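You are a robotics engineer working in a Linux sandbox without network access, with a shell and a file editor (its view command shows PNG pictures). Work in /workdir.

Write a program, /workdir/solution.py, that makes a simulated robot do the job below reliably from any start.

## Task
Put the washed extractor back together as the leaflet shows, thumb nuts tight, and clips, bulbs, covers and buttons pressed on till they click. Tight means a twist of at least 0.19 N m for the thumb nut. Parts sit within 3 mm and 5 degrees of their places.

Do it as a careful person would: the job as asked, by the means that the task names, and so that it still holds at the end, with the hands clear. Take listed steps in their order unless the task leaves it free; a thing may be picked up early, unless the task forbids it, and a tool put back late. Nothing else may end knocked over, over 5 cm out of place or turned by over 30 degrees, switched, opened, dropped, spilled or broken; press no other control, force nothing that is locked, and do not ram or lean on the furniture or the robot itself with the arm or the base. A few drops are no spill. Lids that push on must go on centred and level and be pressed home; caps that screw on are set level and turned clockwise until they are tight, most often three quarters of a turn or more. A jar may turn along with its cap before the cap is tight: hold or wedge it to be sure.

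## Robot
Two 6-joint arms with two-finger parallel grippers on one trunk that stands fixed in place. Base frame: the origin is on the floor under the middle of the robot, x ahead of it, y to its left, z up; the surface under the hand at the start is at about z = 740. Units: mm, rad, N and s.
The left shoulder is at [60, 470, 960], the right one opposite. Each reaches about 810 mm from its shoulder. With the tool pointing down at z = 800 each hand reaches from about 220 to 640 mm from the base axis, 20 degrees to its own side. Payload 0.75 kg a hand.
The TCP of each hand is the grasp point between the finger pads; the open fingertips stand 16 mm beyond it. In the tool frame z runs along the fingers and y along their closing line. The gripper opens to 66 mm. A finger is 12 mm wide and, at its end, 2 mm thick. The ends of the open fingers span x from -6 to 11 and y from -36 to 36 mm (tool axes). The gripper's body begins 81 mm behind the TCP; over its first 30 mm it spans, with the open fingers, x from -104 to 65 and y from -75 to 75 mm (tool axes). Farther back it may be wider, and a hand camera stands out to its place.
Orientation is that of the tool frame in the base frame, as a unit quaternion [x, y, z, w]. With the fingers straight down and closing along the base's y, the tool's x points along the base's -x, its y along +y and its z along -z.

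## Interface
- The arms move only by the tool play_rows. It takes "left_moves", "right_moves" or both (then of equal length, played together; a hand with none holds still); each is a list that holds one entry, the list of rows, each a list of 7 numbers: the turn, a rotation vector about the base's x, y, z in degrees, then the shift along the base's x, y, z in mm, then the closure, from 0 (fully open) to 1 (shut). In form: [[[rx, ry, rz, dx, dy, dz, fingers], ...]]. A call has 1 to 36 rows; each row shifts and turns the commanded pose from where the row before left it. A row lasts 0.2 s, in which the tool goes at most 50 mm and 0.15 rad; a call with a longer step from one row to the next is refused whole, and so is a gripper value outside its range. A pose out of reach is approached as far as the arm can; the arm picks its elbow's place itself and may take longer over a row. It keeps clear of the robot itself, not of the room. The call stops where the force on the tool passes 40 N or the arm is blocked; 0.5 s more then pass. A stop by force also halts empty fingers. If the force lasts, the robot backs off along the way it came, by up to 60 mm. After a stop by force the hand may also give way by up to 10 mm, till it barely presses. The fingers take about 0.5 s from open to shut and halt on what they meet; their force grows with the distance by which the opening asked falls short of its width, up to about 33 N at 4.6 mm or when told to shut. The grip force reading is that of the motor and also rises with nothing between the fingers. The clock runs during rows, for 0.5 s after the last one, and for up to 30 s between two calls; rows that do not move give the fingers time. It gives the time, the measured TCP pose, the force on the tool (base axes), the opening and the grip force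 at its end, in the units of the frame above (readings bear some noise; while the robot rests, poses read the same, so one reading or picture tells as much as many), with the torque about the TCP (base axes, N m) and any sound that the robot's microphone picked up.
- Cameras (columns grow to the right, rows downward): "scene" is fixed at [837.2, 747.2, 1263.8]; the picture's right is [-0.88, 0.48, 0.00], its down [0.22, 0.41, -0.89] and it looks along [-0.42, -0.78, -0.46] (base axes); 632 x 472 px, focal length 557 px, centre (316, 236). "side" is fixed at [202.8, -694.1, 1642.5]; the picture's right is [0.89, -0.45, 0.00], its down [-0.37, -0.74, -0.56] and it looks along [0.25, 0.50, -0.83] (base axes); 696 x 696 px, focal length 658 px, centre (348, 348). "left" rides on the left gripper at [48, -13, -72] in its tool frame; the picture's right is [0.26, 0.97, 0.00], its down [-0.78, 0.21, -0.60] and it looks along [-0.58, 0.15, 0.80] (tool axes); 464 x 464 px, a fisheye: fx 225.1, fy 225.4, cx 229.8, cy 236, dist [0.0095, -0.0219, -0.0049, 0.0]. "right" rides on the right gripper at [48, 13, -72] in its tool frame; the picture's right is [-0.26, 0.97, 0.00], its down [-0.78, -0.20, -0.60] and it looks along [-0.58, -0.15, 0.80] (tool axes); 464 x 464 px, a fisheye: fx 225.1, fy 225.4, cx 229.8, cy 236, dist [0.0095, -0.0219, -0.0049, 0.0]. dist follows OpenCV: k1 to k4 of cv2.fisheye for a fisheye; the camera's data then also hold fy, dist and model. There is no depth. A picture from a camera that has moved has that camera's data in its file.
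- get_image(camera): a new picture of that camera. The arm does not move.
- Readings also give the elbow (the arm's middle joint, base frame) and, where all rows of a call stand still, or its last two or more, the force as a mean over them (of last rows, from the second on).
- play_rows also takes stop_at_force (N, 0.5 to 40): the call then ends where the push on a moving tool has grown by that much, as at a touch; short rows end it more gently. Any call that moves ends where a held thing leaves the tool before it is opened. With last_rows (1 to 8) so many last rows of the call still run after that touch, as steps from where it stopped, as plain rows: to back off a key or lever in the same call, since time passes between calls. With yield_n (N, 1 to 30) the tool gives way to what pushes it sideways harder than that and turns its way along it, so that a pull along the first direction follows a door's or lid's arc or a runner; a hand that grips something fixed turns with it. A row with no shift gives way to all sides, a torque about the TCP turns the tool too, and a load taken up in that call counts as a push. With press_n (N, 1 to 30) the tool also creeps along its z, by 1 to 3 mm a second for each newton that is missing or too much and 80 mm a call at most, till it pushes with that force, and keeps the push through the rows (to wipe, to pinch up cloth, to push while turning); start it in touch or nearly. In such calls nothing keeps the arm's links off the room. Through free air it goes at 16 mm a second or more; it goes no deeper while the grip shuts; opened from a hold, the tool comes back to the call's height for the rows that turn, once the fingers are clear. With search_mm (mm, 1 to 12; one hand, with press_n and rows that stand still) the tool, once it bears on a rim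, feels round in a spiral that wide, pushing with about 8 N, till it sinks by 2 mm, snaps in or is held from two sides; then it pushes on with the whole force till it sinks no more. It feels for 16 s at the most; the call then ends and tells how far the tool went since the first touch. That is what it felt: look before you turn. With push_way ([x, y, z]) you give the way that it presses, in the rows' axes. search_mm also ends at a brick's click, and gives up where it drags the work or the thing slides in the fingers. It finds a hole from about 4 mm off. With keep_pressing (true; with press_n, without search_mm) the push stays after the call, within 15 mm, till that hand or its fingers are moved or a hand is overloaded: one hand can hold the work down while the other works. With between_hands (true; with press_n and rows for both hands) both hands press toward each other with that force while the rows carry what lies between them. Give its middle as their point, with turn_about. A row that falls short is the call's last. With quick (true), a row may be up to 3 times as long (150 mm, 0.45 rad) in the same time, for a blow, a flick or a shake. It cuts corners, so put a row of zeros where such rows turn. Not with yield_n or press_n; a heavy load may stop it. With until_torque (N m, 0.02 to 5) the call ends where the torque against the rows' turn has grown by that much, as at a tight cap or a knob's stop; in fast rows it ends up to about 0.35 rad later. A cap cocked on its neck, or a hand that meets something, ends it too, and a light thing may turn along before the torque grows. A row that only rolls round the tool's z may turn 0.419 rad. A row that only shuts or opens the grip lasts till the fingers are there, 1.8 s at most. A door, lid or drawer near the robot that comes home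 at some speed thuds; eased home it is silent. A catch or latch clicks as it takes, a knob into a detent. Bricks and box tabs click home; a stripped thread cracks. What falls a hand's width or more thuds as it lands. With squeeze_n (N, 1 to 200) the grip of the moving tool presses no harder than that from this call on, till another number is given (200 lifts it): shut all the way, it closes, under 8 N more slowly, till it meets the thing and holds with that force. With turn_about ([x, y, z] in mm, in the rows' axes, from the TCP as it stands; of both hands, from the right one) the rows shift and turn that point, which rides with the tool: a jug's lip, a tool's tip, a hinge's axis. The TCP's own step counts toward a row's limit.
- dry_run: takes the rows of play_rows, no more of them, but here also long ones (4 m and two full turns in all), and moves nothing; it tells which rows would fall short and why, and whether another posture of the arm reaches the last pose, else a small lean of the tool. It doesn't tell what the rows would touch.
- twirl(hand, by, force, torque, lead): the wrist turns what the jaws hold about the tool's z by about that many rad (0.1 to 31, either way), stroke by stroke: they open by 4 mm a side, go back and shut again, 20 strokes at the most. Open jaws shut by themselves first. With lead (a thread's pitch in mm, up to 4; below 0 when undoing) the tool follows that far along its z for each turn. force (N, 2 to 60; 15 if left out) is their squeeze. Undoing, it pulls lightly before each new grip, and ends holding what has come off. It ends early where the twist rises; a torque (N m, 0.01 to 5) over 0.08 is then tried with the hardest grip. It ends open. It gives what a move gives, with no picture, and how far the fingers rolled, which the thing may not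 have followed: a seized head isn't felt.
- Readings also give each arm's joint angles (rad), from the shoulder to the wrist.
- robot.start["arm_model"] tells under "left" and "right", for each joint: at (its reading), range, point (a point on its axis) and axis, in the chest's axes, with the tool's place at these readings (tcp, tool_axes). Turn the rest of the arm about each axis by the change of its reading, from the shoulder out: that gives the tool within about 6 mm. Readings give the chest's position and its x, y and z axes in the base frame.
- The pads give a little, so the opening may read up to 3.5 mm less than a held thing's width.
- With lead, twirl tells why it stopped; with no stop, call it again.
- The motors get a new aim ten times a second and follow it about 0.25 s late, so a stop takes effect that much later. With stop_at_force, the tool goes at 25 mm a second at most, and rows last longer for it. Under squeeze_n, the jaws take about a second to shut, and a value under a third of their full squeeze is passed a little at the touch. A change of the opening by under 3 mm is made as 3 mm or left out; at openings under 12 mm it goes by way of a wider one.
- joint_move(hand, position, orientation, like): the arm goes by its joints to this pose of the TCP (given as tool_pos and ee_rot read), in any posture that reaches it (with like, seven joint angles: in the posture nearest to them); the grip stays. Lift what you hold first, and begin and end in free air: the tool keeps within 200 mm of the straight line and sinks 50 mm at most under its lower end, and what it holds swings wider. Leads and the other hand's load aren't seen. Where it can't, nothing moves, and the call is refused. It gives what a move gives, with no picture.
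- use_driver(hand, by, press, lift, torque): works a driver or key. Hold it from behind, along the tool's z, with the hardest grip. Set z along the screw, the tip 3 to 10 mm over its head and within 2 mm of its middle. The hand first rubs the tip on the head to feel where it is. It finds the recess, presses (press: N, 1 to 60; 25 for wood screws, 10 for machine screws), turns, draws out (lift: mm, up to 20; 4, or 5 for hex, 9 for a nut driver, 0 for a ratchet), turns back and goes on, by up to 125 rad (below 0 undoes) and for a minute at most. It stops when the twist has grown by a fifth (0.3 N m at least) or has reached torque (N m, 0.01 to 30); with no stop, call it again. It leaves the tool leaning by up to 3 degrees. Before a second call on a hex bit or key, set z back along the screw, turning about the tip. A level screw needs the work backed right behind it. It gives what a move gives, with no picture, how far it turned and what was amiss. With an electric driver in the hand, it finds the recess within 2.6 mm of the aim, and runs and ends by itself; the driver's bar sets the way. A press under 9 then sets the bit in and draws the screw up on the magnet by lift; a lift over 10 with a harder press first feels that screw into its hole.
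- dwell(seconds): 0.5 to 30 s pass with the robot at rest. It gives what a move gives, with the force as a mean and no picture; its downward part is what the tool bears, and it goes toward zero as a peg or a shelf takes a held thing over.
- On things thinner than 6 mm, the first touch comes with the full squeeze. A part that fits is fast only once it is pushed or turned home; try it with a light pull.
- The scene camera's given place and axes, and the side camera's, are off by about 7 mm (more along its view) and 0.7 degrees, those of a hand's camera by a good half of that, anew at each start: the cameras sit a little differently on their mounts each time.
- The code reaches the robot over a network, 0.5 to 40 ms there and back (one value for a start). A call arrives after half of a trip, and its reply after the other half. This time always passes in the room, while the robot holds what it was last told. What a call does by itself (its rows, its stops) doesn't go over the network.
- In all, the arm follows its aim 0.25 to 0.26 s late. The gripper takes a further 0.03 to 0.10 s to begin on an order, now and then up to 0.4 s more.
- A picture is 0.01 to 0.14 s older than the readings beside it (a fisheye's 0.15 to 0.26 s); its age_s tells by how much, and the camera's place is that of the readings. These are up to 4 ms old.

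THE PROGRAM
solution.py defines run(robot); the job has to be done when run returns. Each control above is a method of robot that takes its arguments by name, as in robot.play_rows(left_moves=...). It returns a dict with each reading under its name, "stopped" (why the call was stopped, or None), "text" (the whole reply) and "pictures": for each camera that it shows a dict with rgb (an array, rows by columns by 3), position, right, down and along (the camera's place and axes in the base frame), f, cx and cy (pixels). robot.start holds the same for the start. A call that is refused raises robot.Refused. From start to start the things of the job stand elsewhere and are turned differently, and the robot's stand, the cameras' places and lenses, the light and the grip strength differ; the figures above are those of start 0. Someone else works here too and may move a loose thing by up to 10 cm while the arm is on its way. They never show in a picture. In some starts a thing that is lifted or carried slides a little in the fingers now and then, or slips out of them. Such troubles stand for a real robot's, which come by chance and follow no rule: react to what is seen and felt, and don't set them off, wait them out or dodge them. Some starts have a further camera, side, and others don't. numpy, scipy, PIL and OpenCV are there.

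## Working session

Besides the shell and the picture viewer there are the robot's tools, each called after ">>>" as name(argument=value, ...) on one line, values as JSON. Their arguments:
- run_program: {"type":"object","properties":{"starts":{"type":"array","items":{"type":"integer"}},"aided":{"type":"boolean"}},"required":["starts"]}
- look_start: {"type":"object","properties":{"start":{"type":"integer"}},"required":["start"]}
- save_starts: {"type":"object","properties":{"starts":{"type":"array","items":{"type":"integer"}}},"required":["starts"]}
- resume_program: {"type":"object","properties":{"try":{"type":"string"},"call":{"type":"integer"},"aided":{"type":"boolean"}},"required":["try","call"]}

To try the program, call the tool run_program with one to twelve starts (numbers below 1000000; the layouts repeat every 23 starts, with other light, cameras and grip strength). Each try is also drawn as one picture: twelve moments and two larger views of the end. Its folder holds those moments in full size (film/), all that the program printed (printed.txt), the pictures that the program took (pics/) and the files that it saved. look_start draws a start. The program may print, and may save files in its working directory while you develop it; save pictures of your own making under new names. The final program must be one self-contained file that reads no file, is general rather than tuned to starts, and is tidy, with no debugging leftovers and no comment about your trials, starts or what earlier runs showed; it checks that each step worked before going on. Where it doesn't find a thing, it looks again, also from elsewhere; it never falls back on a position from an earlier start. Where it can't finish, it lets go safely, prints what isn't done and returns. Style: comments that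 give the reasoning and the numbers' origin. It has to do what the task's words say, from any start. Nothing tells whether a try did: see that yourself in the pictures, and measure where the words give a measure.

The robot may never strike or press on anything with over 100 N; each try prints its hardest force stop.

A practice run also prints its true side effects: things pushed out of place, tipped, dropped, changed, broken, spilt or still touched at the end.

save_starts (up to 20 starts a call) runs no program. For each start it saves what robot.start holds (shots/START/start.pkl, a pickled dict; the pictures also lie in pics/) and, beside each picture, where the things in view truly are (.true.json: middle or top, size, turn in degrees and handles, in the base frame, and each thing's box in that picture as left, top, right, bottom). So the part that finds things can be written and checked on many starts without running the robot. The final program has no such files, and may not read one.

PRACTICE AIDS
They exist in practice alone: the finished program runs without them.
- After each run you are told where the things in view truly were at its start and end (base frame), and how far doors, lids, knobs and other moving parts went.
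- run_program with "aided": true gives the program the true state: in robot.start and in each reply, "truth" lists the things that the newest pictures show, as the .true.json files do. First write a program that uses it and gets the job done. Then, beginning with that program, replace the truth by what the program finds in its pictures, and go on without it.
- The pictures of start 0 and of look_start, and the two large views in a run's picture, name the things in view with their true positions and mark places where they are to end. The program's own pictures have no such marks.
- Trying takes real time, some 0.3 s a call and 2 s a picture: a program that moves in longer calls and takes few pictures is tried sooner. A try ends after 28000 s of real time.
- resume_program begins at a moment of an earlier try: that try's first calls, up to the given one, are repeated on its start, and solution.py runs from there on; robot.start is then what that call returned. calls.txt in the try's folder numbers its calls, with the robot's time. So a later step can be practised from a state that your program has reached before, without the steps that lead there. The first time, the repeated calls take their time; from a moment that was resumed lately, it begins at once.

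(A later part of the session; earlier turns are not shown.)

```bash
cd /workdir; cat src/75_steps.py src/90_job.py
```

```text
# ----------------------------------------------------------------------------------------------
# The leaflet's steps
# ----------------------------------------------------------------------------------------------

class Seat:
    """Where a part belongs in the body's frame, and the heights of its foot: it meets what guides
    it at `mouth`, its own weight takes it down to `rest`, and it ends at `depth`. A part that is
    well guided may be let go higher by one of the `lifts`."""

    def __init__(self, kind, place, mouth, rest, depth=None, lifts=(0,)):
        self.kind, self.place, self.mouth, self.rest, self.lifts = kind, np.array(place), mouth, rest, lifts
        self.depth = rest if depth is None else depth

    def at(self, z):
        return pose(p=(*self.place, z))


GUARD_SEAT = Seat(GUARD, FAN, 14, 0)
STEPS = [[Seat(IMPELLER, FAN, 0, -36, lifts=(0, 8, 16))],
         [Seat(NUT, FAN, -6, -12.5, -18.5)],
         [GUARD_SEAT],
         [Seat(NUT, stud, 14, 9, 3) for stud in STUDS],
         [Seat(CHARCOAL, well, 0, -32.5, lifts=(0, 10, 20)) for well in WELLS],
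         [Seat(GREASE, well, 0, -7) for well in WELLS],
         [Seat(CLIP, peg, 11, 1, 0) for peg in PEGS],
         [Seat(BULB, socket, 9, 1, 0) for socket in SOCKETS],
         [Seat(COVER, socket, 6, 1, 0) for socket in SOCKETS],
         [Seat(CUP, POCKET, 0, -18)],
         *([Seat(BUTTONS[colour], disc, 11, 1, 0)] for colour, disc in DISCS.items())]
CLICKING = (CLIP, BULB, COVER, *BUTTONS.values())


# ----------------------------------------------------------------------------------------------
# The job
# ----------------------------------------------------------------------------------------------

CRUISE = TABLE + BODY_HEIGHT + 62  # over the lamp covers, with room for the arm's sag
NO_LOAD = np.zeros((0, 3))


def route(arm, goal, points, obstacles):
    """Up, across over everything and down again; nearer to the shoulder if the leaflet is in the way."""
    def lifted(T, back=0):
        T = shifted(T, -back * toward(arm.kin.bearing(T[:3, 3])))
        return arm.within_reach(raised(T, max(0, CRUISE - apply(T, points)[:, 2].min())), 2)

    def upright(T):
        return lifted(pose(tool_axes(heading_of(T), 0), arm.kin.shoulder + arm.kin.wrist(T) - arm.kin.hand * UP))

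    best, start = None, arm.pose
    for straighten, back in itertools.product((False, True), (0, 50, 110, 180)):
        ends = [lifted(start, back), lifted(goal, back)]
        stops = [lifted(start), ends[0], *map(upright, ends[:2 * straighten]), ends[1], lifted(goal)]
        across = [lifted(T) for A, B in zip(stops, stops[1:]) if norm(gap(A, B)) > 0.01 for T in arm.kin.swing(A, B)]
        flaws = sum((arm.kin.solve(T)[4] < 10 * DEG) + (obstacles.room(apply(T, points), 12) < 0) for T in across)
        if best is None or flaws < best[0]:
            best = flaws, arm.kin.straight(start, stops[0], 35) + across + arm.kin.straight(stops[-1], goal, 35)
        if not flaws:
            break
    return best[1]


class Job:
    def __init__(self, robot):
        self.robot, self.scene = robot, None
        self.arms = [Arm(robot, name) for name in ("left", "right")]
        self.to_do = [list(seats) for seats in STEPS]
        self.home = None  # where the body stood at first
        self.search_from = None  # where to begin looking for a part that has gone missing

    # ---- moving about

    def go(self, arm, goal, load=NO_LOAD, skip=None):
        points = np.vstack([hand_cloud(max(round(arm.width), 30))[0], load])
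        for _ in range(3):
            if arm.follow(route(arm, arm.within_reach(goal, 0), points, self.scene.obstacles(skip))):
                return

    def stand_clear(self, arms):
        for arm in arms:
            if not arm.parked:
                self.go(arm, arm.parking)

    def travel(self, arm, goal, load=NO_LOAD, skip=None):
        """Only one arm is over the work at a time."""
        self.stand_clear(other for other in self.arms if other is not arm)
        self.go(arm, goal, load, skip)

    # ---- looking

    def look_round(self):
        body = locate_body(self.arms, self.robot)
        if body is None:
            raise GiveUp("the extractor isn't to be seen")
        pictures, body = survey(self.arms, body)
        leaflet = find_leaflet(pictures, body)
        things = [(BODY, body), (LEAFLET, leaflet)]
        parts = pool([s for picture in pictures for s in look_at_all(picture, COUNTS, things)], COUNTS)
        self.scene = Scene(body, leaflet, Ground(pictures, things + [(p.kind.solids, p.pose) for p in parts], parts), parts)
        self.home = self.search_from = body[:3, 3]

    def see_body(self, picture, things):
        """The body's pose in a picture. It may have been pushed along, so the scene follows."""
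        scene = self.scene
        fit = fit_body(picture, scene.body, [3] * 3 + [0.4 * DEG] * 3, (7, 4, 3, 2, 2), things)
        for guesses in (lambda: [scene.body], lambda: [pose(T[:3, :3], [*T[:2, 3], scene.body[2, 3]]) for T in body_guesses(picture)]):
            if fit.support < 0.55:
                wide = search_body(picture, guesses(), things)
                fit = wide if wide.support > max(0.55, fit.support + 0.15) and wide.count > 0.5 * fit.count else fit
        off = gap(scene.body, fit.pose) * [1, 1, 0, 0, 0, 1]
        note(None, None, "body", sup=fit.support, n=fit.count, off=gap(scene.body, fit.pose))
        if fit.support > 0.55:  # a few mm may be this arm's own error
            scene.body = scene.body @ small(off * (1 if norm(off) > 6 else 0.5))
        return fit.pose

    def lose(self, part, place, how):
        self.scene.loose.remove(part)
        self.search_from = place
        raise Setback(f"the {part.kind.name} {how}")

    def search(self):
        """Look for missing parts from spot to spot, first where one was lost."""
        scene = self.scene
        centre, self.search_from = self.home if self.search_from is None else self.search_from, None
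        spots = sorted(level_grid((330, -560), (640, 561), TABLE + 150, 140).reshape(-1, 3), key=lambda p: norm((p - centre)[:2]))
        for spot in [np.array([*centre[:2], TABLE + 150])] + spots:
            if not scene.missing():
                return
            arm = min(self.arms, key=lambda arm: norm(spot - arm.kin.shoulder))
            arm.preset(FULL_OPENING)
            tilt = np.interp(norm((spot - arm.kin.shoulder)[:2]), (500, 700), (0, 25)) * DEG
            self.travel(arm, arm.within_reach(pose(tool_axes(arm.kin.bearing(spot), tilt), spot)))
            picture = arm.look()
            found = pool(look_at_all(picture, scene.missing(), scene.things()), scene.missing(), scene.loose)
            note(arm, picture, "search", found and (found[0].kind, found[0].pose), found=[(s.kind.name, s.pose[:3, 3].round().tolist(), round(float(s.merit), 2)) for s in found])
            scene.loose += found

    # ---- working

    def advance(self, seats):
        """One move toward filling these seats."""
        scene, kind = self.scene, seats[0].kind
        if self.search_from is not None or kind in scene.missing():
            self.search()
        chosen = choose(scene, self.arms, seats)
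        if cost_of(chosen and chosen[1]) > 150 and self.pull_nearer():
            return
        if cost_of(chosen and chosen[1]) > 200:
            chosen = make_room(scene, self.arms, seats, cost_of(chosen and chosen[1])) or chosen
        if not chosen:
            raise GiveUp(f"no {kind.name} is in sight and in reach")
        self.carry_out(*chosen)
        if chosen[1].seat:
            seats.remove(chosen[1].seat)

    def carry_out(self, part, move):
        note(move.arm, None, "MOVE", (part.kind, None), at=part.pose[:3, 3], tilts=np.array([tilt_of(move.pick.tool), tilt_of(move.place.tool)]), cost=move.cost, to="seat" if move.seat else move.goal[:3, 3])
        carry = Carry(self, part, move)
        carry.pick()
        if not move.seat:
            return carry.set_down(move.place.tool, move.goal, move.place.opening)
        if not carry.insert():
            carry.set_down(carry.taken_at, part.pose, move.pick.opening)
            raise Setback(f"the {part.kind.name} doesn't go in")
        self.make_fast(carry)
        self.scene.loose.remove(part)
        self.scene.fitted.append(Sighting(part.kind, move.seat.at(move.seat.depth), 1.0))

    def make_fast(self, carry):
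        """Press home or tighten a part that is in its seat. One that doesn't get fast is taken
        again, and put in anew unless it merely has to be pressed from a better side."""
        part, seat, clicks = carry.part, carry.seat, carry.kind in CLICKING
        for attempt in range(4):
            if attempt:
                carry = self.take_again(part, seat)
                if attempt > clicks:
                    carry.arm.failed.append(carry.move.pick.tool)
                    if not carry.insert():
                        carry.lower(seat.rest)
            if clicks:
                carry.press_home()
            carry.let_go(carry.move.place.opening)
            height = carry.inspect(seat.rest)
            part.pose = self.scene.body @ seat.at(seat.rest)
            sits = carry.clicked if clicks else height is not None and height < seat.rest + 8
            if sits and (part.kind is not NUT or self.screw_down(part, seat)):
                return
        raise GiveUp(f"the {part.kind.name} doesn't get fast")

    def take_again(self, part, seat):
        move = grip_in_place(self.scene, self.arms, part.kind, [self.scene.body], seat)
        if not move:
            raise GiveUp(f"the {part.kind.name} can't be taken again")
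        note(move.arm, None, "AGAIN", tilt=tilt_of(move.pick.tool))
        carry = Carry(self, part, move)
        carry.arm.sounds = ""
        carry.take_in_place(seat.rest)
        return carry

    def screw_down(self, nut, seat):
        """Tighten a nut; tells whether it has taken the thread."""
        z = seat.rest
        for _ in range(3):
            sweep = best_sweep(self.scene, self.arms, nut, seat)
            if not sweep:
                break
            note(sweep.arm, None, "SWEEP", tilt=sweep.tilt, by=sweep.high - sweep.low, cost=sweep.cost)
            screwing = Screwing(self, nut, sweep, seat, z)
            if screwing.tighten():
                return True
            if screwing.turned > 3 and screwing.z > seat.rest - 1.5:
                return False
            z = screwing.z
        raise GiveUp("a thumb nut doesn't get tight")

    def slide_body(self, shift):
        """Put aside what stands in the body's way and slide it along; tells whether that could be done."""
        scene = self.scene
        poses, guard = lane(scene.body, shift), next(part for part in scene.fitted if part.kind is GUARD)
        if not grip_in_place(scene, self.arms, GUARD, poses, GUARD_SEAT):
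            return False
        for part in in_lane(scene.loose, poses):
            aside = put_aside(scene, self.arms, part, [(BODY, T) for T in poses])
            if not aside:
                return False
            self.carry_out(part, aside)
        note(None, None, "SLIDE", shift=shift)
        Pulling(self, guard, grip_in_place(scene, self.arms, GUARD, poses, GUARD_SEAT)).slide(shift)
        note(None, None, "slid", off=scene.body[:3, 3] - self.home, yaw=yaw_of(scene.body) / DEG)
        return True

    def pull_nearer(self):
        """Once a nut holds the guard, the body can be pulled by its knob; tells whether it was."""
        if sum(part.kind is NUT for part in self.scene.fitted) < 2:
            return False
        shift = way_to_pull(self.scene, self.arms, self.to_do)
        return shift is not None and self.slide_body(shift)

    def push_back(self):
        """The body may end 50 mm from its place; half of that is left as a margin."""
        for _ in range(4):
            way = (self.home - self.scene.body[:3, 3]) * [1, 1, 0]
            try:
                if norm(way) < 25 or not self.slide_body(way * (1 - 8 / norm(way))):
                    break
            except Setback as reason:
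                print("trying again:", reason)
        if norm(self.home - self.scene.body[:3, 3]) > 45:
            raise GiveUp("the extractor isn't back in its place")

    def fill(self, seats):
        for _ in range(8 + 4 * len(seats)):
            try:
                self.advance(seats)
            except Setback as reason:
                print("trying again:", reason)
                note(None, None, "SETBACK", why=reason)
            if not seats:
                return
        raise GiveUp(f"too many setbacks with the {seats[0].kind.name}")


def run(robot):
    job = Job(robot)
    try:
        job.look_round()
        for seats in job.to_do:
            job.fill(seats)
        job.push_back()
        print("the extractor is together")
    except GiveUp as reason:
        print(f"stopped: {reason}; not done:", ", ".join(seat.kind.name for seats in job.to_do for seat in seats))
    if job.scene:
        job.stand_clear(job.arms)
```

```bash
cd /workdir; cat src/70_plan.py src/65_scene.py
```

```text
# ----------------------------------------------------------------------------------------------
# Grips, and the room that they need
# ----------------------------------------------------------------------------------------------

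TILTS = (0, 8, 15, 21, 27, 32, 36, 40, 44, 48, 52, -10, -20, -28, -35)
STEEP = (40, 45, 50, 55, 60, -40, -45)  # a lying bulb is stood up by leaning the hand the other way
BULB_GRIP = 18.5  # the pads' middle over its foot
ALL_ROUND = range(0, 360, 15)
# How a standing part is gripped: the lowest fingertip's height over its foot, and the width
# between the pads for each heading of the hand in the part's frame.
TAB = {90: 8, 270: 8, 0: 39, 180: 39}
GRIPS = {kind: (tip, width if isinstance(width, dict) else dict.fromkeys(ALL_ROUND, width)) for kind, tip, width in (
    (IMPELLER, 7, 22), (GUARD, 8, 22), (CHARCOAL, 12, TAB), (GREASE, 10, {90: 8, 270: 8, 0: 44, 180: 44}), (CUP, 22, {0: 33, 180: 33}),
    (NUT, 4, 24.6), (CLIP, 8, 15.6), (BULB, 14, 16), (COVER, 15, 43), *((b, 7, 20) for b in BUTTONS.values()))}
HOLLOWS = {IMPELLER: [Cylinder(41, 3, 99)]}
ROBOT_BASE = [Box(180, 700, 0, 880)]  # the hand is kept out of this by the arm's own control


def edge_points(corners, pairs, step):
    return np.vstack([np.linspace(corners[a], corners[b], int(norm(corners[a] - corners[b]) / step) + 2) for a, b in pairs])


def box_points(low, high, step):
    axes = [np.linspace(a, b, int((b - a) / step) + 2) for a, b in zip(low, high)]
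    return np.stack(np.meshgrid(*axes), -1).reshape(-1, 3)


FINGER_POINTS = np.vstack([edge_points(BLADE, ((0, 1), (2, 3), (0, 4), (1, 6), (2, 5), (3, 7), (5, 8)), 6), KNUCKLE])
# The gripper's body fills its given bounds only as a cross: the rail, a housing, the camera.
HAND_POINTS = np.vstack([box_points((-24, -75, -111), (24, 75, -77), 14), box_points((-104, -24, -130), (-45, 24, -91), 14),
                         *(np.linspace((x, -25, z), (x, 25, z), 7) for x, z in ((45, -75), (56, -68), (66, -77), (58, -90)))])


@functools.cache
def hand_cloud(opening):
    """Points on the gripper, and the room that each should have: more the farther it is from the tips."""
    points = np.vstack([*both_fingers(FINGER_POINTS, opening), HAND_POINTS])
    return points, 1.5 + 0.04 * np.linalg.norm(points - [4, 0, 16], axis=1).clip(0, 100) * (points[:, 2] < 8)


def tilt_of(T):
    """In degrees; above 0 the camera is on the hand's lower side."""
    return np.degrees(np.arctan2(-T[..., 2, 0], -T[..., 2, 2]))


@functools.cache
def grasp(kind, heading, tilt):
    """The tool's pose in the frame of a standing part."""
    R = tool_axes(heading * DEG, tilt * DEG)
    drop = -((BLADE[:2] - PAD) @ R[2]).min()
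    return pose(R, (GRIPS[kind][0] + drop if kind is not BULB else BULB_GRIP) * UP - R @ PAD)


@dataclasses.dataclass
class Grip:
    """A tool pose on a part. Two grips have the same key if the part sits alike in the fingers.
    Askew, the pads turn the part as they close; lift is how far over its place it is let go."""
    key: object
    tool: np.ndarray
    width: float
    cost: float = 0.0
    askew: float = 0.0
    lift: float = 0.0
    opening: float = None


@functools.cache
def standing_grips(kind, lifts):
    """Every way to have a standing part in the hand, in its frame."""
    out = []
    for (heading, width), lift in itertools.product(GRIPS[kind][1].items(), lifts):
        ends = kind in (CHARCOAL, GREASE) and heading % 180 == 0  # a tab's ends give a poor hold on its turn
        for tilt in TILTS if kind is not BULB else {*TILTS, *STEEP}:
            out.append(Grip((tilt, heading % 180) if kind.period else tilt, raised(grasp(kind, heading, tilt), lift), width, 12 * ends + lift, lift=lift))
    return out


@functools.cache
def lying_grips(kind, picking):
    """Every way to have a lying part in the hand, in a level frame at its foot with x toward its
    top. Only a square hold by its sides serves to stand it up; any other can bring it nearer."""
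    def grip(key, heading, tilt, along, width, askew):
        R = tool_axes((heading + askew) * DEG, tilt * DEG)
        return Grip(key, pose(R, (along, 0, 0) - R @ PAD), width, 1.5 * abs(askew) + 15 * (width > 2 * kind.radius), askew * DEG)

    out = []
    for askew in (0, 15, -15, 30, -30, 45, -45) if picking else (0,):
        for heading, tilt in itertools.product((0, 180), TILTS):
            out.append(grip((tilt, heading), heading, tilt, BULB_GRIP, 2 * kind.radius, askew))
            out += [grip((tilt, heading + 90), heading + 90, tilt, kind.height / 2, kind.height, askew)] if abs(askew) < 20 else []
        out += [grip(key, 180 * (key < 0), key - 90 * np.sign(key), BULB_GRIP, 2 * kind.radius, askew) for key in STEEP if abs(askew) < 20]
    return out


class Obstacles:
    """Things for the hand to keep clear of: each its solids, the hollows in them and its pose."""

    def __init__(self, things):
        self.things = [(solids, hollows, inverse(T)) for solids, hollows, T in things]
        corners = [apply(T, bounds(tuple(solids))) for solids, _, T in things]
        self.low, self.high = np.array([c.min(0) for c in corners]), np.array([c.max(0) for c in corners])

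    def room(self, P, wanted, cap=0.0):
        """How much more room than wanted the tightest of the points has, up to a cap; any value
        below zero if it has less."""
        wanted, columns = np.broadcast_to(wanted, len(P)), np.ascontiguousarray(P.T)
        least = min(cap, 3 * (columns[2] - TABLE - wanted).min() + 2)
        low, high = self.low - wanted.max() - cap, self.high + wanted.max() + cap
        for i in np.flatnonzero(((low < columns.max(1)) & (high > columns.min(1))).all(1)):
            near = ((columns > low[i, :, None]) & (columns < high[i, :, None])).all(0)
            if least >= 0 and near.any():
                solids, hollows, back = self.things[i]
                inside = apply(back, P[near])
                d = distance(solids, inside)
                least = min(least, ((np.maximum(d, -distance(hollows, inside)) if hollows else d) - wanted[near]).min())
        return least


@functools.cache
def bounds(solids):
    """The corners of a box round some solids."""
    P = np.vstack([s.rim(z)[:, :3] for s in solids for z in (s.low, s.high)])
    return np.array(list(itertools.product(*zip(P.min(0), P.max(0)))))


def strain(arm, tools):
    """What each of a stack of tool poses costs by the arm's posture, also 25 mm higher, and by what
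    went wrong near it; infinite if it can't be taken."""
    spare = np.minimum(arm.kin.spare(tools), arm.kin.spare(pose(p=25 * UP) @ tools))
    q, tilt = arm.kin.solve(tools).T / DEG, tilt_of(tools)
    grazing = np.maximum(0, tilt - 27) + 2 * np.maximum(0, tilt - 40)  # the camera then sees the work nearly edge on
    cost = (abs(tilt) + grazing + 0.6 * np.maximum(0, 40 - spare) + 6 * np.maximum(0, 10 - spare) + 0.04 * abs(q[5]) + 0.05 * abs(q[3])
            + 0.5 * np.maximum(0, 28 - q[4]))
    for failed in arm.failed:
        cost += 60 * (np.linalg.norm((tools - failed) * [64, 64, 64, 1], axis=(1, 2)) < 35)  # 35 mm or 22 degrees
    return np.where(spare < 0, np.inf, cost)


def tightness(obstacles, grip):
    """What a grip costs by what stands round it and over it, and the opening to come and go with."""
    width = grip.width / np.cos(grip.askew) + 14 * abs(np.tan(grip.askew))
    for play, share, cost in ((14, 1.0, 0), (8, 0.4, 60)):  # with a poorer margin where it has to be
        opening = min(FULL_OPENING, round(width + play))
        points, wanted = hand_cloud(opening)
        least = obstacles.room(apply(grip.tool, points), share * wanted, 8)
        if least >= 0:
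            least = obstacles.room(apply(raised(grip.tool, 30), points), share * wanted, least)
        if least >= 0:
            return cost + 3 * (8 - least), opening
    return np.inf, None


class Options:
    """An arm's grips on a part at one pose, by key. The costly check for room is made on demand."""

    def __init__(self, arm, kind, T, obstacles, picking=False, lifts=(0,), weight=1.0):
        self.obstacles, self.by_key, self.checked = obstacles, {}, {}
        if is_lying(T):
            grips, T = lying_grips(kind, picking), pose(rot_z(np.arctan2(T[1, 2], T[0, 2])), T[:3, 3])
        else:
            grips = standing_grips(kind, lifts)
        tools = T @ np.array([grip.tool for grip in grips])
        for grip, tool, cost in zip(grips, tools, strain(arm, tools)):
            if cost < np.inf:
                self.by_key.setdefault(grip.key, []).append(dataclasses.replace(grip, tool=tool, cost=weight * (grip.cost + cost)))
        self.rank()

    def rank(self):
        for some in self.by_key.values():
            some.sort(key=lambda grip: grip.cost)
        self.bound = {key: some[0].cost for key, some in self.by_key.items()}

    def best(self, key):
        if key not in self.checked:
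            best = None
            for grip in self.by_key[key]:
                if best and grip.cost >= best.cost:
                    break
                more, grip.opening = tightness(self.obstacles, grip)
                grip.cost += more
                best = cheapest([best, grip]) if grip.opening else best
            self.checked[key] = best
        return self.checked[key]

    def easiest(self):
        best = None
        for key in sorted(self.bound, key=self.bound.get):
            if not best or self.bound[key] < best.cost:
                best = cheapest([best, self.best(key)])
        return best


def cheapest(things):
    return min(filter(None, things), key=lambda thing: thing.cost, default=None)


def cost_of(thing):
    return thing.cost if thing else np.inf


def easiest(options):
    """The cost of the easiest of all arms' grips."""
    return cost_of(cheapest(own.easiest() for own in options.values()))


# ----------------------------------------------------------------------------------------------
# What stands where
# ----------------------------------------------------------------------------------------------

LEAFLET = [Box(40, 200, 0, 308, x=40)]  # leaning back by 26 degrees, with its prop behind it
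TRAY = Box(173, 118, 0, 14, corner=10)
TRAY_HOLLOW = Box(170, 115, 0, 99, corner=7)
STAND = [Cylinder(12, 0, 9)]
HOLES = [Cylinder(54.4, -36, 99, *FAN), Box(31.8, 18.9, -18, 99, *POCKET)] + [Box(36, 57, -33, 99, *well) for well in WELLS]
FITTINGS = ([Cylinder(3, 0, 14, *p) for p in STUDS] + [Cylinder(3, 0, 11, *p) for p in (*PEGS, *DISCS.values())]
            + [Cylinder(r, 0, h, *p) for p in SOCKETS for r, h in ((10.5, 9), (17.5, 4))])


def find_leaflet(pictures, body):
    """Its foot is a light line against its own shadow, some way behind the body."""
    x, y, yaw = (a.reshape(-1, 1, 1) for a in np.meshgrid(np.arange(150, 330, 4), np.arange(-80, 81, 40), np.arange(-24, 25, 2) * DEG))
    back = np.concatenate([np.cos(yaw), np.sin(yaw), 0 * yaw], 2)
    foot = np.concatenate([body[0, 3] + x, body[1, 3] + y, TABLE + 0 * x], 2)
    P = (foot + np.linspace(-195, 195, 14)[:, None] * np.cross(UP, back)).reshape(-1, 3)
    step, total, count = 4 * np.repeat(back[:, 0], 14, 0), np.zeros(len(P)), np.zeros(len(P))
    for picture in pictures:
        if norm(picture.pose[:2, 3] - body[:2, 3]) < 250:
            pale, shown = np.log(picture.pale() + 15), picture.sees(P, [(BODY, body)])
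            behind, before = (picture.sample(pale, picture.pixels(P + s * step)) for s in (1, -1))
            total, count = total + shown * np.clip(behind - before, -0.2, 0.2), count + shown
    best = (total / (count + 1)).reshape(-1, 14).sum(1).argmax()
    return pose(rot_z(yaw[best, 0, 0]) @ rot_y(26 * DEG), foot[best, 0])


def fit_tray(pictures, guess, things):
    """The mean of its poses in the pictures taken over it, each weighed by what it tells."""
    information, pull = np.eye(6), np.zeros(6)
    for picture in pictures:
        if norm(picture.pose[:2, 3] - guess[:2, 3]) < 250:
            E = outline([TRAY], [], apply(inverse(guess), picture.pose[:3, 3]))
            edges = [(E[picture.unhidden(apply(guess, E[:, :3]), things)], TEAL)]
            fit = Fit(picture, guess, lambda T: edges, (12, 8, 5, 3, 2), guess, [10, 10, 1.5, 0.3 * DEG, 0.3 * DEG, 3 * DEG])
            if fit.support > 0.6:
                information, pull = information + fit.information, pull + fit.information @ gap(guess, fit.pose)
    return guess @ small(np.linalg.solve(information, pull) * [1, 1, 0, 0, 0, 1])


class Ground:
    """The table seen from above, each spot from the picture that shows it best: the trays, the
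    small stands on them, and where it is flat."""
    STEP = 4.0

    def __init__(self, pictures, things, parts):
        self.grid = level_grid((180, -760), (860, 760), TABLE + TRAY_FLOOR, self.STEP)
        P = self.grid.reshape(-1, 3)
        blur, colour = np.full(len(P), np.inf), np.zeros((len(P), 3), np.float32)
        for picture in pictures:
            d = picture.pose[:3, 3] - P
            own = (d * d).sum(1) / d[:, 2]
            better = np.flatnonzero(own < blur)
            better = better[picture.sees(P[better], things)]
            blur[better], colour[better] = own[better], picture.sample(picture.raw, picture.pixels(P[better])) / picture.cast
        red, green, blue = cv2.split(cv2.blur(colour.reshape(self.grid.shape), (2, 2)) + 1)
        teal = (green > 1.11 * red) & (np.abs(blue / green - 1.03) < 0.1) & (green > 60)
        grey = (np.abs(red / green - 1) < 0.06) & (np.abs(blue / green - 1) < 0.09) & (green > 60) & (green < 185)
        self.trays = []
        for border in cv2.findContours(cv2.morphologyEx(teal.astype(np.uint8), cv2.MORPH_OPEN, np.ones((2, 2))), cv2.RETR_EXTERNAL, cv2.CHAIN_APPROX_SIMPLE)[0]:
            middle, size, turn = cv2.minAreaRect(border)
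            if np.all(np.abs(np.sort(size)[::-1] * self.STEP / 2 - TRAY.half) < 30):
                guess = pose(rot_z((turn + 90 * (size[0] < size[1])) * DEG), [*(P[0, :2] + np.array(middle) * self.STEP), TABLE])
                self.trays.append(fit_tray(pictures, guess, things))
        floor = np.where(grey.ravel(), TABLE, np.nan)
        for T in self.trays:
            off = TRAY.beside(apply(inverse(T), P))
            floor[off < 8] = np.nan
            floor[off < -8] = TABLE + TRAY_FLOOR
        self.floor = floor.reshape(teal.shape)
        self.stands = self.find_stands(teal, green, parts)

    @property
    def front(self):
        """Where the table begins, along x."""
        return self.grid[0, np.argmax(np.isfinite(self.floor[np.abs(self.grid[:, 0, 1]) < 450]).mean(0) > 0.5), 0]

    def find_stands(self, teal, lightness, parts):
        """Dark spots on the trays that are no parts."""
        on_tray = self.floor > TABLE
        spots = on_tray & (lightness > 5) & (lightness < 0.62 * np.median(lightness[teal])) if on_tray.any() else on_tray
        _, _, sizes, middles = cv2.connectedComponentsWithStats(spots.astype(np.uint8))
        found = self.grid[0, 0] + self.STEP * np.c_[middles, np.zeros(len(middles))][1:][sizes[1:, cv2.CC_STAT_AREA] >= 7]
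        return [spot for spot in found if all(distance(p.kind.solids, apply(inverse(p.pose), [spot]))[0] > 8 for p in parts)]

    def floor_at(self, P):
        column, row = np.round((P[:, :2] - self.grid[0, 0, :2]) / self.STEP).astype(int).T
        return self.floor[row.clip(0, self.floor.shape[0] - 1), column.clip(0, self.floor.shape[1] - 1)]


def look_at_all(picture, kinds, things):
    """Sightings in the middle of a picture, their merits lowered where they are far or seen aslant."""
    eye, ray = picture.pose[:3, 3], picture.pose[:3, :3] @ picture.ray((232, 140))
    sightings = detect(picture, kinds, eye + ray * (TABLE - eye[2]) / min(ray[2], -0.6), 260, things)
    for sighting in sightings:
        d = eye - sighting.middle
        sighting.merit *= min(1, 300 / norm(d)) * min(1, 1.2 * d[2] / norm(d))
    return sightings


def overlap(a, b):
    """Whether two sightings claim the same room."""
    big, little = sorted((a, b), key=lambda s: -s.kind.radius)
    inner = apply(inverse(big.pose), little.middle[None])
    return distance(big.kind.solids[:1], inner * [1, 1, 0] + big.kind.solids[0].high * UP)[0] < 0.6 * little.kind.radius


def pool(sightings, wanted, known=()):
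    """The likeliest parts, so many of each kind. A sighting gains by others that agree with it."""
    def worth(sighting):
        same = sorted((s.merit for s in sightings if s.kind is sighting.kind and norm(s.middle - sighting.middle) < 7), reverse=True)
        return sighting.merit + 0.15 * sum(same[:3]) + 0.15 * (sighting.kind.radius > 40)

    found = []
    for sighting in sorted((s for s in sightings if s.merit > 0.4), key=worth, reverse=True):
        if sum(s.kind is sighting.kind for s in found) < wanted.get(sighting.kind, 0) and not any(overlap(sighting, s) for s in (*found, *known)):
            found.append(sighting)
    return found
```

```bash
cd /workdir; cat src/72_planner.py; cat dev/harness.py; cat dev/jt.py; cat tools/sum.sh tools/ev.sh
```

```text
# ----------------------------------------------------------------------------------------------
# Planning: which arm takes a part, with which grip, and where it is set down on the way
# ----------------------------------------------------------------------------------------------

class Scene:
    """All that is known to stand on the table. Fitted parts have their poses in the body's frame."""

    def __init__(self, body, leaflet, ground, loose):
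        self.body, self.leaflet, self.ground = body, leaflet, ground
        self.loose, self.fitted = loose, []

    def parts(self, skip=None):
        return ([(p.kind, p.pose) for p in self.loose if p is not skip]
                + [(p.kind, self.body @ p.pose) for p in self.fitted if p is not skip])

    def missing(self):
        counts = {kind: count - sum(k is kind for k, _ in self.parts()) for kind, count in COUNTS.items()}
        return {kind: count for kind, count in counts.items() if count > 0}

    def covers(self, skip=None):
        """What can hide the body from a camera."""
        return [(kind.solids, T) for kind, T in self.parts(skip)]

    def things(self, skip=None):
        """What can hide a part from a camera."""
        return [(BODY, self.body), (LEAFLET, self.leaflet)] + self.covers(skip)

    def floor(self, P):
        """The height of the flat surface under each point; NaN where none is known."""
        own = apply(inverse(self.body), P * [1, 1, 0]) * [1, 1, 0]
        off = BODY[0].beside(own)
        return np.where(off > 2, self.ground.floor_at(P), np.where((off < -2) & (distance(OPENINGS, own) > 1), self.body[2, 3], np.nan))

    def flat_spots(self):
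        """Places on the table, the trays and the body, there also right over the wells."""
        P = np.vstack([apply(self.body, np.c_[WELLS, (0, 0)]), level_grid((250, -600), (740, 600), 0, 10).reshape(-1, 3)])
        P[:, 2] = np.where(BODY[0].beside(apply(inverse(self.body), P)) < 0, self.body[2, 3], self.ground.floor_at(P))
        return P[np.isfinite(P[:, 2])]

    def bears(self, kind, spot, yaw):
        """Whether the part would stand firm there; a large one may bridge an opening of the body."""
        if kind.radius < 40:
            reach = 0.6 * kind.radius + 8 + 14 * (kind is BULB)  # a bulb may topple
            return bool(np.all(self.floor(spot + spread_out(reach, reach / 3, *np.eye(3)[:2])) == spot[2]))
        rim = 0.94 * kind.rims[kind.rims[:, 2] == 0, :3] @ rot_z(yaw).T
        rim = rim[self.floor(spot + rim) == spot[2]]
        return len(rim) > 0 and (rim @ circle(0, 0, 0, 1)[:, :3].T).max(0).min() > 15

    def obstacles(self, skip=None, more=()):
        return Obstacles([(BODY, HOLES, self.body), (FITTINGS, [], self.body), (LEAFLET, [], self.leaflet), (ROBOT_BASE, [], pose())]
                         + [([TRAY], [TRAY_HOLLOW], T) for T in self.ground.trays] + [(STAND, [], pose(p=spot)) for spot in self.ground.stands]
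                         + [(kind.solids, HOLLOWS.get(kind, []), T) for kind, T in (*self.parts(skip), *more)])


class Move:
    """One arm picks a part up and brings it to a goal: its seat, or a resting place on the way."""

    def __init__(self, arm, pick, place, goal, seat=None):
        self.arm, self.pick, self.place, self.goal, self.seat = arm, pick, place, goal, seat
        self.cost = pick.cost + place.cost


def match(arm, picks, places, goal):
    """The cheapest move with the same hold at both ends, or None."""
    best, bounds = None, {key: picks.bound[key] + places.bound[key] for key in picks.bound if key in places.bound}
    for key in sorted(bounds, key=bounds.get):
        if bounds[key] < cost_of(best) and picks.best(key) and places.best(key):
            best = cheapest([best, Move(arm, picks.best(key), places.best(key), goal)])
    return best


@functools.cache
def footprint(kind):
    """Points all over a standing part's foot, close enough that no stud fits between them."""
    P = spread_out(kind.radius, 5, *np.eye(3)[:2])
    return np.vstack([P[np.min([solid.beside(P) for solid in kind.solids], 0) < 0], kind.rims[::2, :3]])


class Planner:
    """The moves that bring one part to one seat. Fitting it is finer work than picking it up, so
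    the hand's posture counts double there. A lying part is stood up first."""
    DETOUR = 60  # what it costs to set a part down on the way

    def __init__(self, scene, arms, part, seat):
        self.scene, self.arms, self.part, self.kind, self.seat = scene, arms, part, part.kind, seat
        self.goal = scene.body @ seat.at(seat.depth)
        self.picks = {arm: Options(arm, self.kind, part.pose, scene.obstacles(), picking=True) for arm in arms}
        self.places = self.options_at(self.goal, lifts=seat.lifts, weight=2)
        self.direct = None if is_lying(part.pose) else self.match(self.picks, self.places, self.goal)
        if self.direct:
            self.direct.seat = seat
        self.estimate = min(cost_of(self.direct), easiest(self.picks) + easiest(self.places) + self.DETOUR + 40)
        if is_lying(part.pose):  # it had better stay with the arm that is to fit it
            self.estimate = min(self.estimate, *(cost_of(self.picks[arm].easiest()) + cost_of(self.places[arm].easiest()) for arm in arms))

    def options_at(self, T, **how):
        obstacles = self.scene.obstacles(self.part, [(self.kind, T)])
        return {arm: Options(arm, self.kind, T, obstacles, **how) for arm in self.arms}

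    def match(self, picks, places, goal):
        return cheapest(match(arm, picks[arm], places[arm], goal) for arm in self.arms)

    def move(self):
        """The first move, or None."""
        return self.direct if cost_of(self.direct) <= self.estimate else cheapest([self.direct, self.relayed()])

    def resting_places(self, upright, avoid):
        """Poses in which the part can wait, the likeliest to serve first."""
        kind, scene, out = self.kind, self.scene, []
        givers, takers = ([arm for arm in self.arms if cost_of(options[arm].easiest()) < easiest(options) + 60] for options in (self.picks, self.places))
        if not takers or not givers:
            return
        spots, obstacles = scene.flat_spots(), scene.obstacles(self.part)
        if avoid or is_lying(self.part.pose):
            spots = spots[(spots[:, 2] < TABLE + 10) & (distance(BODY, apply(inverse(scene.body), spots)) > 30)]
        for solids, T in avoid:
            spots = spots[distance(solids, apply(inverse(T), spots)) > kind.radius + 30]
        far = sum(np.min([np.maximum(np.hypot(*(spots - arm.kin.shoulder)[:, :2].T), 540) for arm in arms], 0) ** 3
                  for arms in ((givers, takers) if upright else (givers,)))
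        far = far + 2e4 * np.hypot(*(spots - self.goal[:3, 3])[:, :2].T) + 1e6 * np.maximum(scene.ground.front + 45 - spots[:, 0], 0)
        turns = range(0, 180, 15) if kind.period else (0,) if upright else range(0, 360, 45)
        for spot in spots[np.argsort(far)[:2500]]:
            if any(norm(spot - taken) < (22 if upright and kind is not BULB else 45) for taken in out):
                continue
            for yaw in np.array(turns) * DEG + yaw_of(scene.body):
                T = pose(rot_z(yaw), spot) if upright else lying(kind, spot, yaw, spot[2])
                P = apply(T, footprint(kind))
                P[:, 2] = np.maximum(P[:, 2], spot[2] + 6)
                if scene.bears(kind, spot, yaw) and obstacles.room(P, 5.5) >= 0:
                    out.append(spot)
                    yield T

    def onward(self, T, there, anywhere):
        """What the rest of the way costs from a resting place, given the grips there."""
        if is_lying(T):
            upright = pose(p=apply(T, (self.kind.radius, 0, self.kind.height / 2)))
            return cost_of(self.match(there, self.options_at(upright), upright)) + 2 * self.DETOUR
        anywhere = anywhere or easiest(there) < easiest(self.picks) - 40
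        further = easiest(there) + easiest(self.places) + 3 * self.DETOUR if anywhere else np.inf
        return min(cost_of(self.match(there, self.places, self.goal)), further)

    def relayed(self, avoid=()):
        """The move to the best resting place, which keeps clear of some things to avoid; or None.
        One more move has to bring the part home, unless it is stood up, put out of the way or
        brought within easier reach."""
        best, lies = None, is_lying(self.part.pose)
        can_stand = not lies or any(picks.best(key) for picks in self.picks.values() for key in STEEP if key in picks.bound)
        for upright in [True] * can_stand + [False] * lies:
            served = 0
            for T in itertools.islice(self.resting_places(upright, avoid), 200):
                there = self.options_at(T)
                onward = self.onward(T, there, lies or avoid)
                first = onward < np.inf and self.match(self.picks, there, T)
                if first:
                    first.cost += onward + self.DETOUR
                    best, served = cheapest([best, first]), served + 1
                    if served > 15:
                        break
        return best


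def share_out(scene, arms, seats):
    """The ways to share like parts out among their seats, each a list of plans; the cheapest first."""
    parts = [part for part in scene.loose if part.kind is seats[0].kind]
    plans = {(part, seat): Planner(scene, arms, part, seat) for part in parts for seat in seats}
    shares = [sorted((plans[pair] for pair in zip(some, order)), key=lambda plan: plan.estimate)
              for some in itertools.permutations(parts, min(len(parts), len(seats))) for order in itertools.permutations(seats)]
    return sorted(shares, key=lambda share: sum(min(plan.estimate, 999) for plan in share))


def choose(scene, arms, seats):
    """The part and the move to go on with, or None."""
    return next(((plan.part, plan.move) for share in share_out(scene, arms, seats) for plan in share if plan.move), None)


def put_aside(scene, arms, part, avoid):
    """The move that takes a part away from some things, or None."""
    seat = min((seat for seats in STEPS for seat in seats if seat.kind is part.kind), key=lambda seat: norm(apply(scene.body, (*seat.place, 0)) - part.middle))
    return Planner(scene, arms, part, seat).relayed(avoid)


def make_room(scene, arms, seats, limit):
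    """A small part and the move that puts it aside, if without such parts in the way these seats
    could be filled for less than the limit; or None."""
    trial = copy.copy(scene)
    trial.loose = [p for p in scene.loose if p.kind is seats[0].kind or p.kind.radius > 25]
    chosen = choose(trial, arms, seats)
    if chosen:
        part, move = chosen
        needed = np.vstack([apply(move.goal, footprint(part.kind))] + [apply(g.tool, hand_cloud(g.opening)[0]) for g in (move.pick, move.place)])
        blockers = [p for p in scene.loose if p not in trial.loose and distance(p.kind.solids, apply(inverse(p.pose), needed)).min() < 10]
        for blocker in blockers if move.cost + Planner.DETOUR * len(blockers) < limit else ():
            aside = put_aside(scene, arms, blocker, [([Cylinder(70, -99, 99)], T) for T in (part.pose, move.goal, move.pick.tool @ pose(p=-100 * UP))])
            if aside:
                return blocker, aside
    return None


def grip_in_place(scene, arms, kind, poses, seat):
    """The easiest grip on a part in its seat that serves at all these poses of the body, as a move
    that goes nowhere; or None."""
    moves = []
    for arm in arms:
        T = scene.body @ seat.at(seat.depth)
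        options = Options(arm, kind, T, scene.obstacles(None, [(kind, T)]))
        for grip in (grip for some in options.by_key.values() for grip in some):
            grip.cost = max(grip.cost, *strain(arm, np.array([P @ inverse(scene.body) @ grip.tool for P in poses])))
        options.rank()
        grip = options.easiest()
        moves += [Move(arm, grip, grip, T, seat)] if cost_of(grip) < np.inf else []
    return cheapest(moves)


def lane(body, shift):
    """The body's poses as it is slid along."""
    return [shifted(body, share * shift) for share in np.linspace(0, 1, int(norm(shift) / 15) + 2)[1:]]


def in_lane(parts, poses):
    return [p for p in parts if min(distance(BODY, apply(inverse(T) @ p.pose, p.kind.rims[:, :3])).min() for T in poses) < 12]


def way_to_pull(scene, arms, steps):
    """How far and which way to pull the body toward the robot, so that far seats come nearer and
    the hand gets at what lies behind it; None if the steps to come gain little by that."""
    plans = [plan for seats in steps if seats for plan in share_out(scene, arms, seats)[0]]
    hard = [plan for plan in plans if max(easiest(plan.picks), easiest(plan.places)) > 115]  # at the very end of the reach, or hemmed in

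    def burden(trial):
        return sum(min((Planner(trial, arms, plan.part, plan.seat) if plan.part in trial.loose else plan).estimate, 500) for plan in hard)

    def leeway(T):
        return min((TRAY.beside(apply(inverse(tray) @ T, TOP_EDGES[:, :3])).min() for tray in scene.ground.trays), default=99)

    best, found = burden(scene) - 25, None
    for length, heading in itertools.product(range(30, 106, 15), np.arange(150, 211, 7.5) * DEG):
        shift = (length + 10) * toward(heading)  # the pull may end short
        poses, trial = lane(scene.body, shift), copy.copy(scene)
        blockers = in_lane(scene.loose, poses)
        trial.body, trial.loose = shifted(scene.body, length * toward(heading)), [p for p in scene.loose if p not in blockers]
        cost = 0.4 * length + 10 * len(blockers) + 2 * max(0, 20 - min(map(leeway, poses)))
        off_table = apply(poses[-1], BODY[0].rim(0)[:, :3])[:, 0].min() < max(225, scene.ground.front - 40)
        if cost < best and not off_table and min(map(leeway, poses)) > min(3, leeway(scene.body) - 2):
            cost += burden(trial)
            if cost < best:
                best, found = cost, shift
    return found


class Sweep:
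    """The headings (degrees) between which an arm can turn a nut with one tilt of the hand."""
    OPENING = 36
    PLUMB = 1.08  # at this tilt the wrist stands over the nut, so that the last joint alone turns

    def __init__(self, arm, tilt, headings, cost):
        self.arm, self.tilt, self.high, self.low = arm, tilt, headings[-1], headings[0]
        self.cost = cost + 3000 / (self.high - self.low)  # short strokes are many strokes


def sweeps(arm, tilt, ends, obstacles):
    """Every stretch of headings over which the hand can hold a nut at both ends of its way."""
    bearing, (points, wanted), run = arm.kin.bearing(ends[0][:3, 3]) / DEG, hand_cloud(Sweep.OPENING), []
    for heading in bearing + np.arange(-120, 121, 7.5):
        tools = np.array([pose(rot_z(heading * DEG), T[:3, 3]) @ grasp(NUT, 0, tilt) for T in ends])
        costs = strain(arm, tools)
        if max(costs) == np.inf or obstacles.room(apply(tools[-1], points), 0.7 * wanted) < 0:
            run = []
            continue
        run.append((heading, max(costs)))
        for first in range(len(run) - 4):
            yield Sweep(arm, tilt, [h for h, _ in run[first:]], max(cost for _, cost in run[first:]))


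def best_sweep(scene, arms, nut, seat):
    ends, obstacles = [scene.body @ seat.at(z) for z in (seat.rest, seat.depth)], scene.obstacles(nut)
    return cheapest(sweep for arm in arms for tilt in (Sweep.PLUMB, *TILTS) if tilt > 0 for sweep in sweeps(arm, tilt, ends, obstacles))

"""dev only: notes, overlays, checkpoints"""
import os; os.environ['OPENBLAS_NUM_THREADS']='1'
import sys,pickle,glob,time,traceback,itertools; sys.path.insert(0,'/workdir/dev')
import main
from main import *
from rec import Rec
cv2.setNumThreads(1); np.set_printoptions(precision=1,suppress=True,linewidth=220)
S=dict(robot=None,f=None,n=0,base=0)
def fmt(v):
    if isinstance(v,np.ndarray):
        if v.shape==(6,): v=v/[1,1,1,DEG,DEG,DEG]
        return '['+' '.join(f'{x:.1f}' for x in v.ravel())+']'
    return f'{v:.2f}' if isinstance(v,(float,np.floating)) else str(v)
def log(*a):
    if not S['f']: S['f']=open('notes.txt','w')
    r=S['robot']; print(f"{r.n+S['base']} t{r.t:.0f}",*a,file=S['f'],flush=True)
def note(arm,picture,tag,part=None,body_pose=None,**kw):
    if 'truth' in kw:
        T=kw.pop('truth'); r=S['robot']
        if r.truth is not None:
            if picture is None: r.get_image(camera=arm.name)
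            c=[t for t in r.truth if norm(np.array(t['centre'][:2])-T[:2,3])<14 and (not part or part[0].name.split()[-1] in t['name']) and (part or 'nut' in t['name'])]
            kw['true']=' '.join(f"{t['centre']} y{t.get('yaw')} t{t.get('tilt')}".replace('.0','').replace(', ',',') for t in c)
    log(arm.name[0] if arm else '-',tag,part[0].name if part else '',' '.join(f'{k}={fmt(v)}' for k,v in kw.items()))
    if picture is not None:
        im=cv2.resize(picture.raw[...,::-1],None,fx=2,fy=2,interpolation=cv2.INTER_CUBIC)
        def dots(P,col):
            if len(P):
                for u in picture.pixels(P[:,:3]): cv2.circle(im,tuple(((u+.5)*2-.5).round().astype(int)),1,col,-1)
        if part and part[1] is not None:
            for E,t in part[0].edges(picture)(part[1]): dots(apply(part[1],E[:,:3]),(0,0,255))
        if body_pose is not None:
            P=apply(body_pose,TOP_EDGES[:,:3]); dots(P[picture.sees(P)],(0,200,0))
        os.makedirs('o',exist_ok=True); cv2.imwrite(f"o/{S['robot'].n+S['base']:04d}_{tag}.jpg",im)
main.note=note; main.print=lambda *a:None
class Rec2(Rec):
    def __getattr__(s,name):
        call=Rec.__getattr__(s,name)
        def c(**kw):
            r=call(**kw)
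            if name!='get_image':
                ex=[l for l in r['text'].split('\n') if l.strip() and not l.startswith(('time_s','left_','right_','chest','left joints','right joints','stops so far'))]
                if ex: log('   >',' | '.join(ex).replace('; the commanded pose is now the measured one','').replace(' tool went since the first touch','')[:300])
            return r
        return c
def wrap_robot(robot):
    S['robot']=Rec2(robot); return S['robot']
KINDS={k.name:k for k in COUNTS}
class P(pickle.Pickler):
    def persistent_id(s,o):
        if isinstance(o,Kind): return ('kind',o.name)
        if isinstance(o,Rec): return ('robot',)
        if isinstance(o,Seat): return ('seat',[x for st in STEPS for x in st].index(o))
class U(pickle.Unpickler):
    def persistent_load(s,i): return KINDS[i[1]] if i[0]=='kind' else S['robot'] if i[0]=='robot' else [x for st in STEPS for x in st][i[1]]
def save(job,tag):
    n=S['robot'].n+S['base']; os.makedirs('ck',exist_ok=True)
    with open(f'ck/{n}.pkl','wb') as f: P(f).dump(job)
    log('== checkpoint',tag)
def restore(run,n):
    S['base']=n; return U(open(f'/workdir/runs/{run}/ck/{n}.pkl','rb')).load()
def full(robot,job=None):
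    """the whole job, going on after a step that fails"""
    if job is None:
        robot=wrap_robot(robot); job=Job(robot); job.look_round(); sc=job.scene
        log('survey',len(sc.loose),sc.body[:2,3].round(),[(p.kind.name,p.pose[:2,3].round().tolist(),round(float(p.merit),2)) for p in sc.loose if p.merit<.6],[k.name for k in sc.missing()])
    sc=job.scene; bad=[]
    for seats in job.to_do:
        if not seats: continue
        save(job,seats[0].kind.name)
        try: job.fill(seats)
        except Exception as e:
            log('FAILED',e if isinstance(e,GiveUp) else traceback.format_exc()); bad.append(str(e)[:60])
            for a in job.arms:
                if a.closure==1: a.open(min(66,a.width+12)); a.line(raised(a.pose,35))
            for s in seats:
                P=[p for p in sc.loose if p.kind is s.kind]
                if P: sc.loose.remove(min(P,key=lambda p:norm(p.pose[:3,3]-(sc.body@s.at(0))[:3,3])))
                sc.fitted.append(Sighting(s.kind,s.at(s.depth),1))
            seats.clear()
    save(job,'end')
    try: job.push_back()
    except Exception as e: log('FAILED',traceback.format_exc()); bad.append('back')
    job.stand_clear(job.arms); log('END',bad); print('END',bad)
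"""jt.py RUN arm from to : command less reading per call"""
import sys; sys.path.insert(0,'/workdir/dev')
from presses import *
def track(L,a):
    """per call: (n, q before, q after, command before, command after, kw)"""
    a.read(L[0][2]); C=a.kin.forward(a.q); C[:3,:3]=tool_axes(0,0); out=[]
    for i,(n,kw,r) in enumerate(L[1:],1):
        if n=='get_image': continue
        q0,c0=a.q,a.kin.solve(C); a.read(r); path=[]
        if n=='play_rows' and a.name+'_moves' in kw:
            for w in kw[a.name+'_moves'][0]: C=pose(from_rotvec(np.array(w[:3])*DEG)@C[:3,:3],C[:3,3]+w[3:6]); path.append(C)
            reb=r['stopped'] or 'now the measured' in r['text']
            if 'now the measured' in r['text']: C=a.kin.forward(a.q)
            elif 'press_n' in kw: C=shifted(C,(a.kin.forward(a.q)-a.kin.forward(q0))[:3,3]); reb='press'
            out.append((i,q0,a.q,c0,a.kin.solve(C),kw,reb,a.width,a.force,path))
    return out
if __name__=='__main__':
    run=sys.argv[1]; L=calls(run); a=arms_of(run)[sys.argv[2]]
    for i,q0,q1,c0,c1,kw,reb,w,F,path in track(L,a):
        if int(sys.argv[3])<=i<=int(sys.argv[4]):
            f=lambda v:' '.join(f'{x:5.2f}' for x in v/DEG)
            print(i,f"n{len(kw[a.name+'_moves'][0]):2d} w{w:.0f} dc",f((c1-c0)[:3]),'| dq',f((q1-q0)[:3]),'| c-q',f((c1-q1)[:5]),'|',fmt(apply(a.kin.forward(q1+a.offsets),PAD)))
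#!/bin/bash
# sum.sh RUNPREFIX : events per try
for d in /workdir/runs/$1_*; do echo -n "$(basename $d | sed 's/.*start//') [$(tail -1 $d/notes.txt | cut -d' ' -f2)]: "; grep -h -E "SETBACK|FAILED|thud|left the|AGAIN|SLIDE|heard: pop|crack| search |N, over|force on|blocked|fell short" $d/notes.txt | sed -E 's/ t[0-9]+ +/ /; s/- SETBACK +why=//; s/the //g; s/no good grip on/NG/; s/ filter//; s/.heard://; s/ search .*/ search/; s/stopped in row [0-9]+ \([a-z]+ hand\)://; s/shift=//; s/\.[0-9]//g' | cut -c1-${2:-44} | awk '{$1=$1; k=$0; sub(/^[0-9]+ /,"",k); if (k==last) {n++} else {if(n)printf "x%d",n+1; n=0; printf "; %s",$0}; last=k} END{if(n)printf "x%d",n+1}'; echo; done
#!/bin/bash
# ev.sh RUN from to : compact notes between call numbers
awk -v a=$2 -v b=$3 '$1+0>=a && $1+0<=b && $1 ~ /^[0-9]+$/' /workdir/runs/$1/notes.txt | grep -v -e checkpoint | sed 's/stopped in row \([0-9]*\) ([a-z]* hand): it sank.*/sank/; s/ force=.*//; s/-0\.0\b/0/g; s/\.0\b//g; s/  */ /g; s/ thumb / /; s/ filter//' | cut -d' ' -f1,3- | awk '{ if ($3=="lower") {printf "%s", (l? "":$1" lower") substr($0,index($0,"at=")+3); l=1} else {if(l) print ""; l=0; print substr($0,1,200)} }'
```

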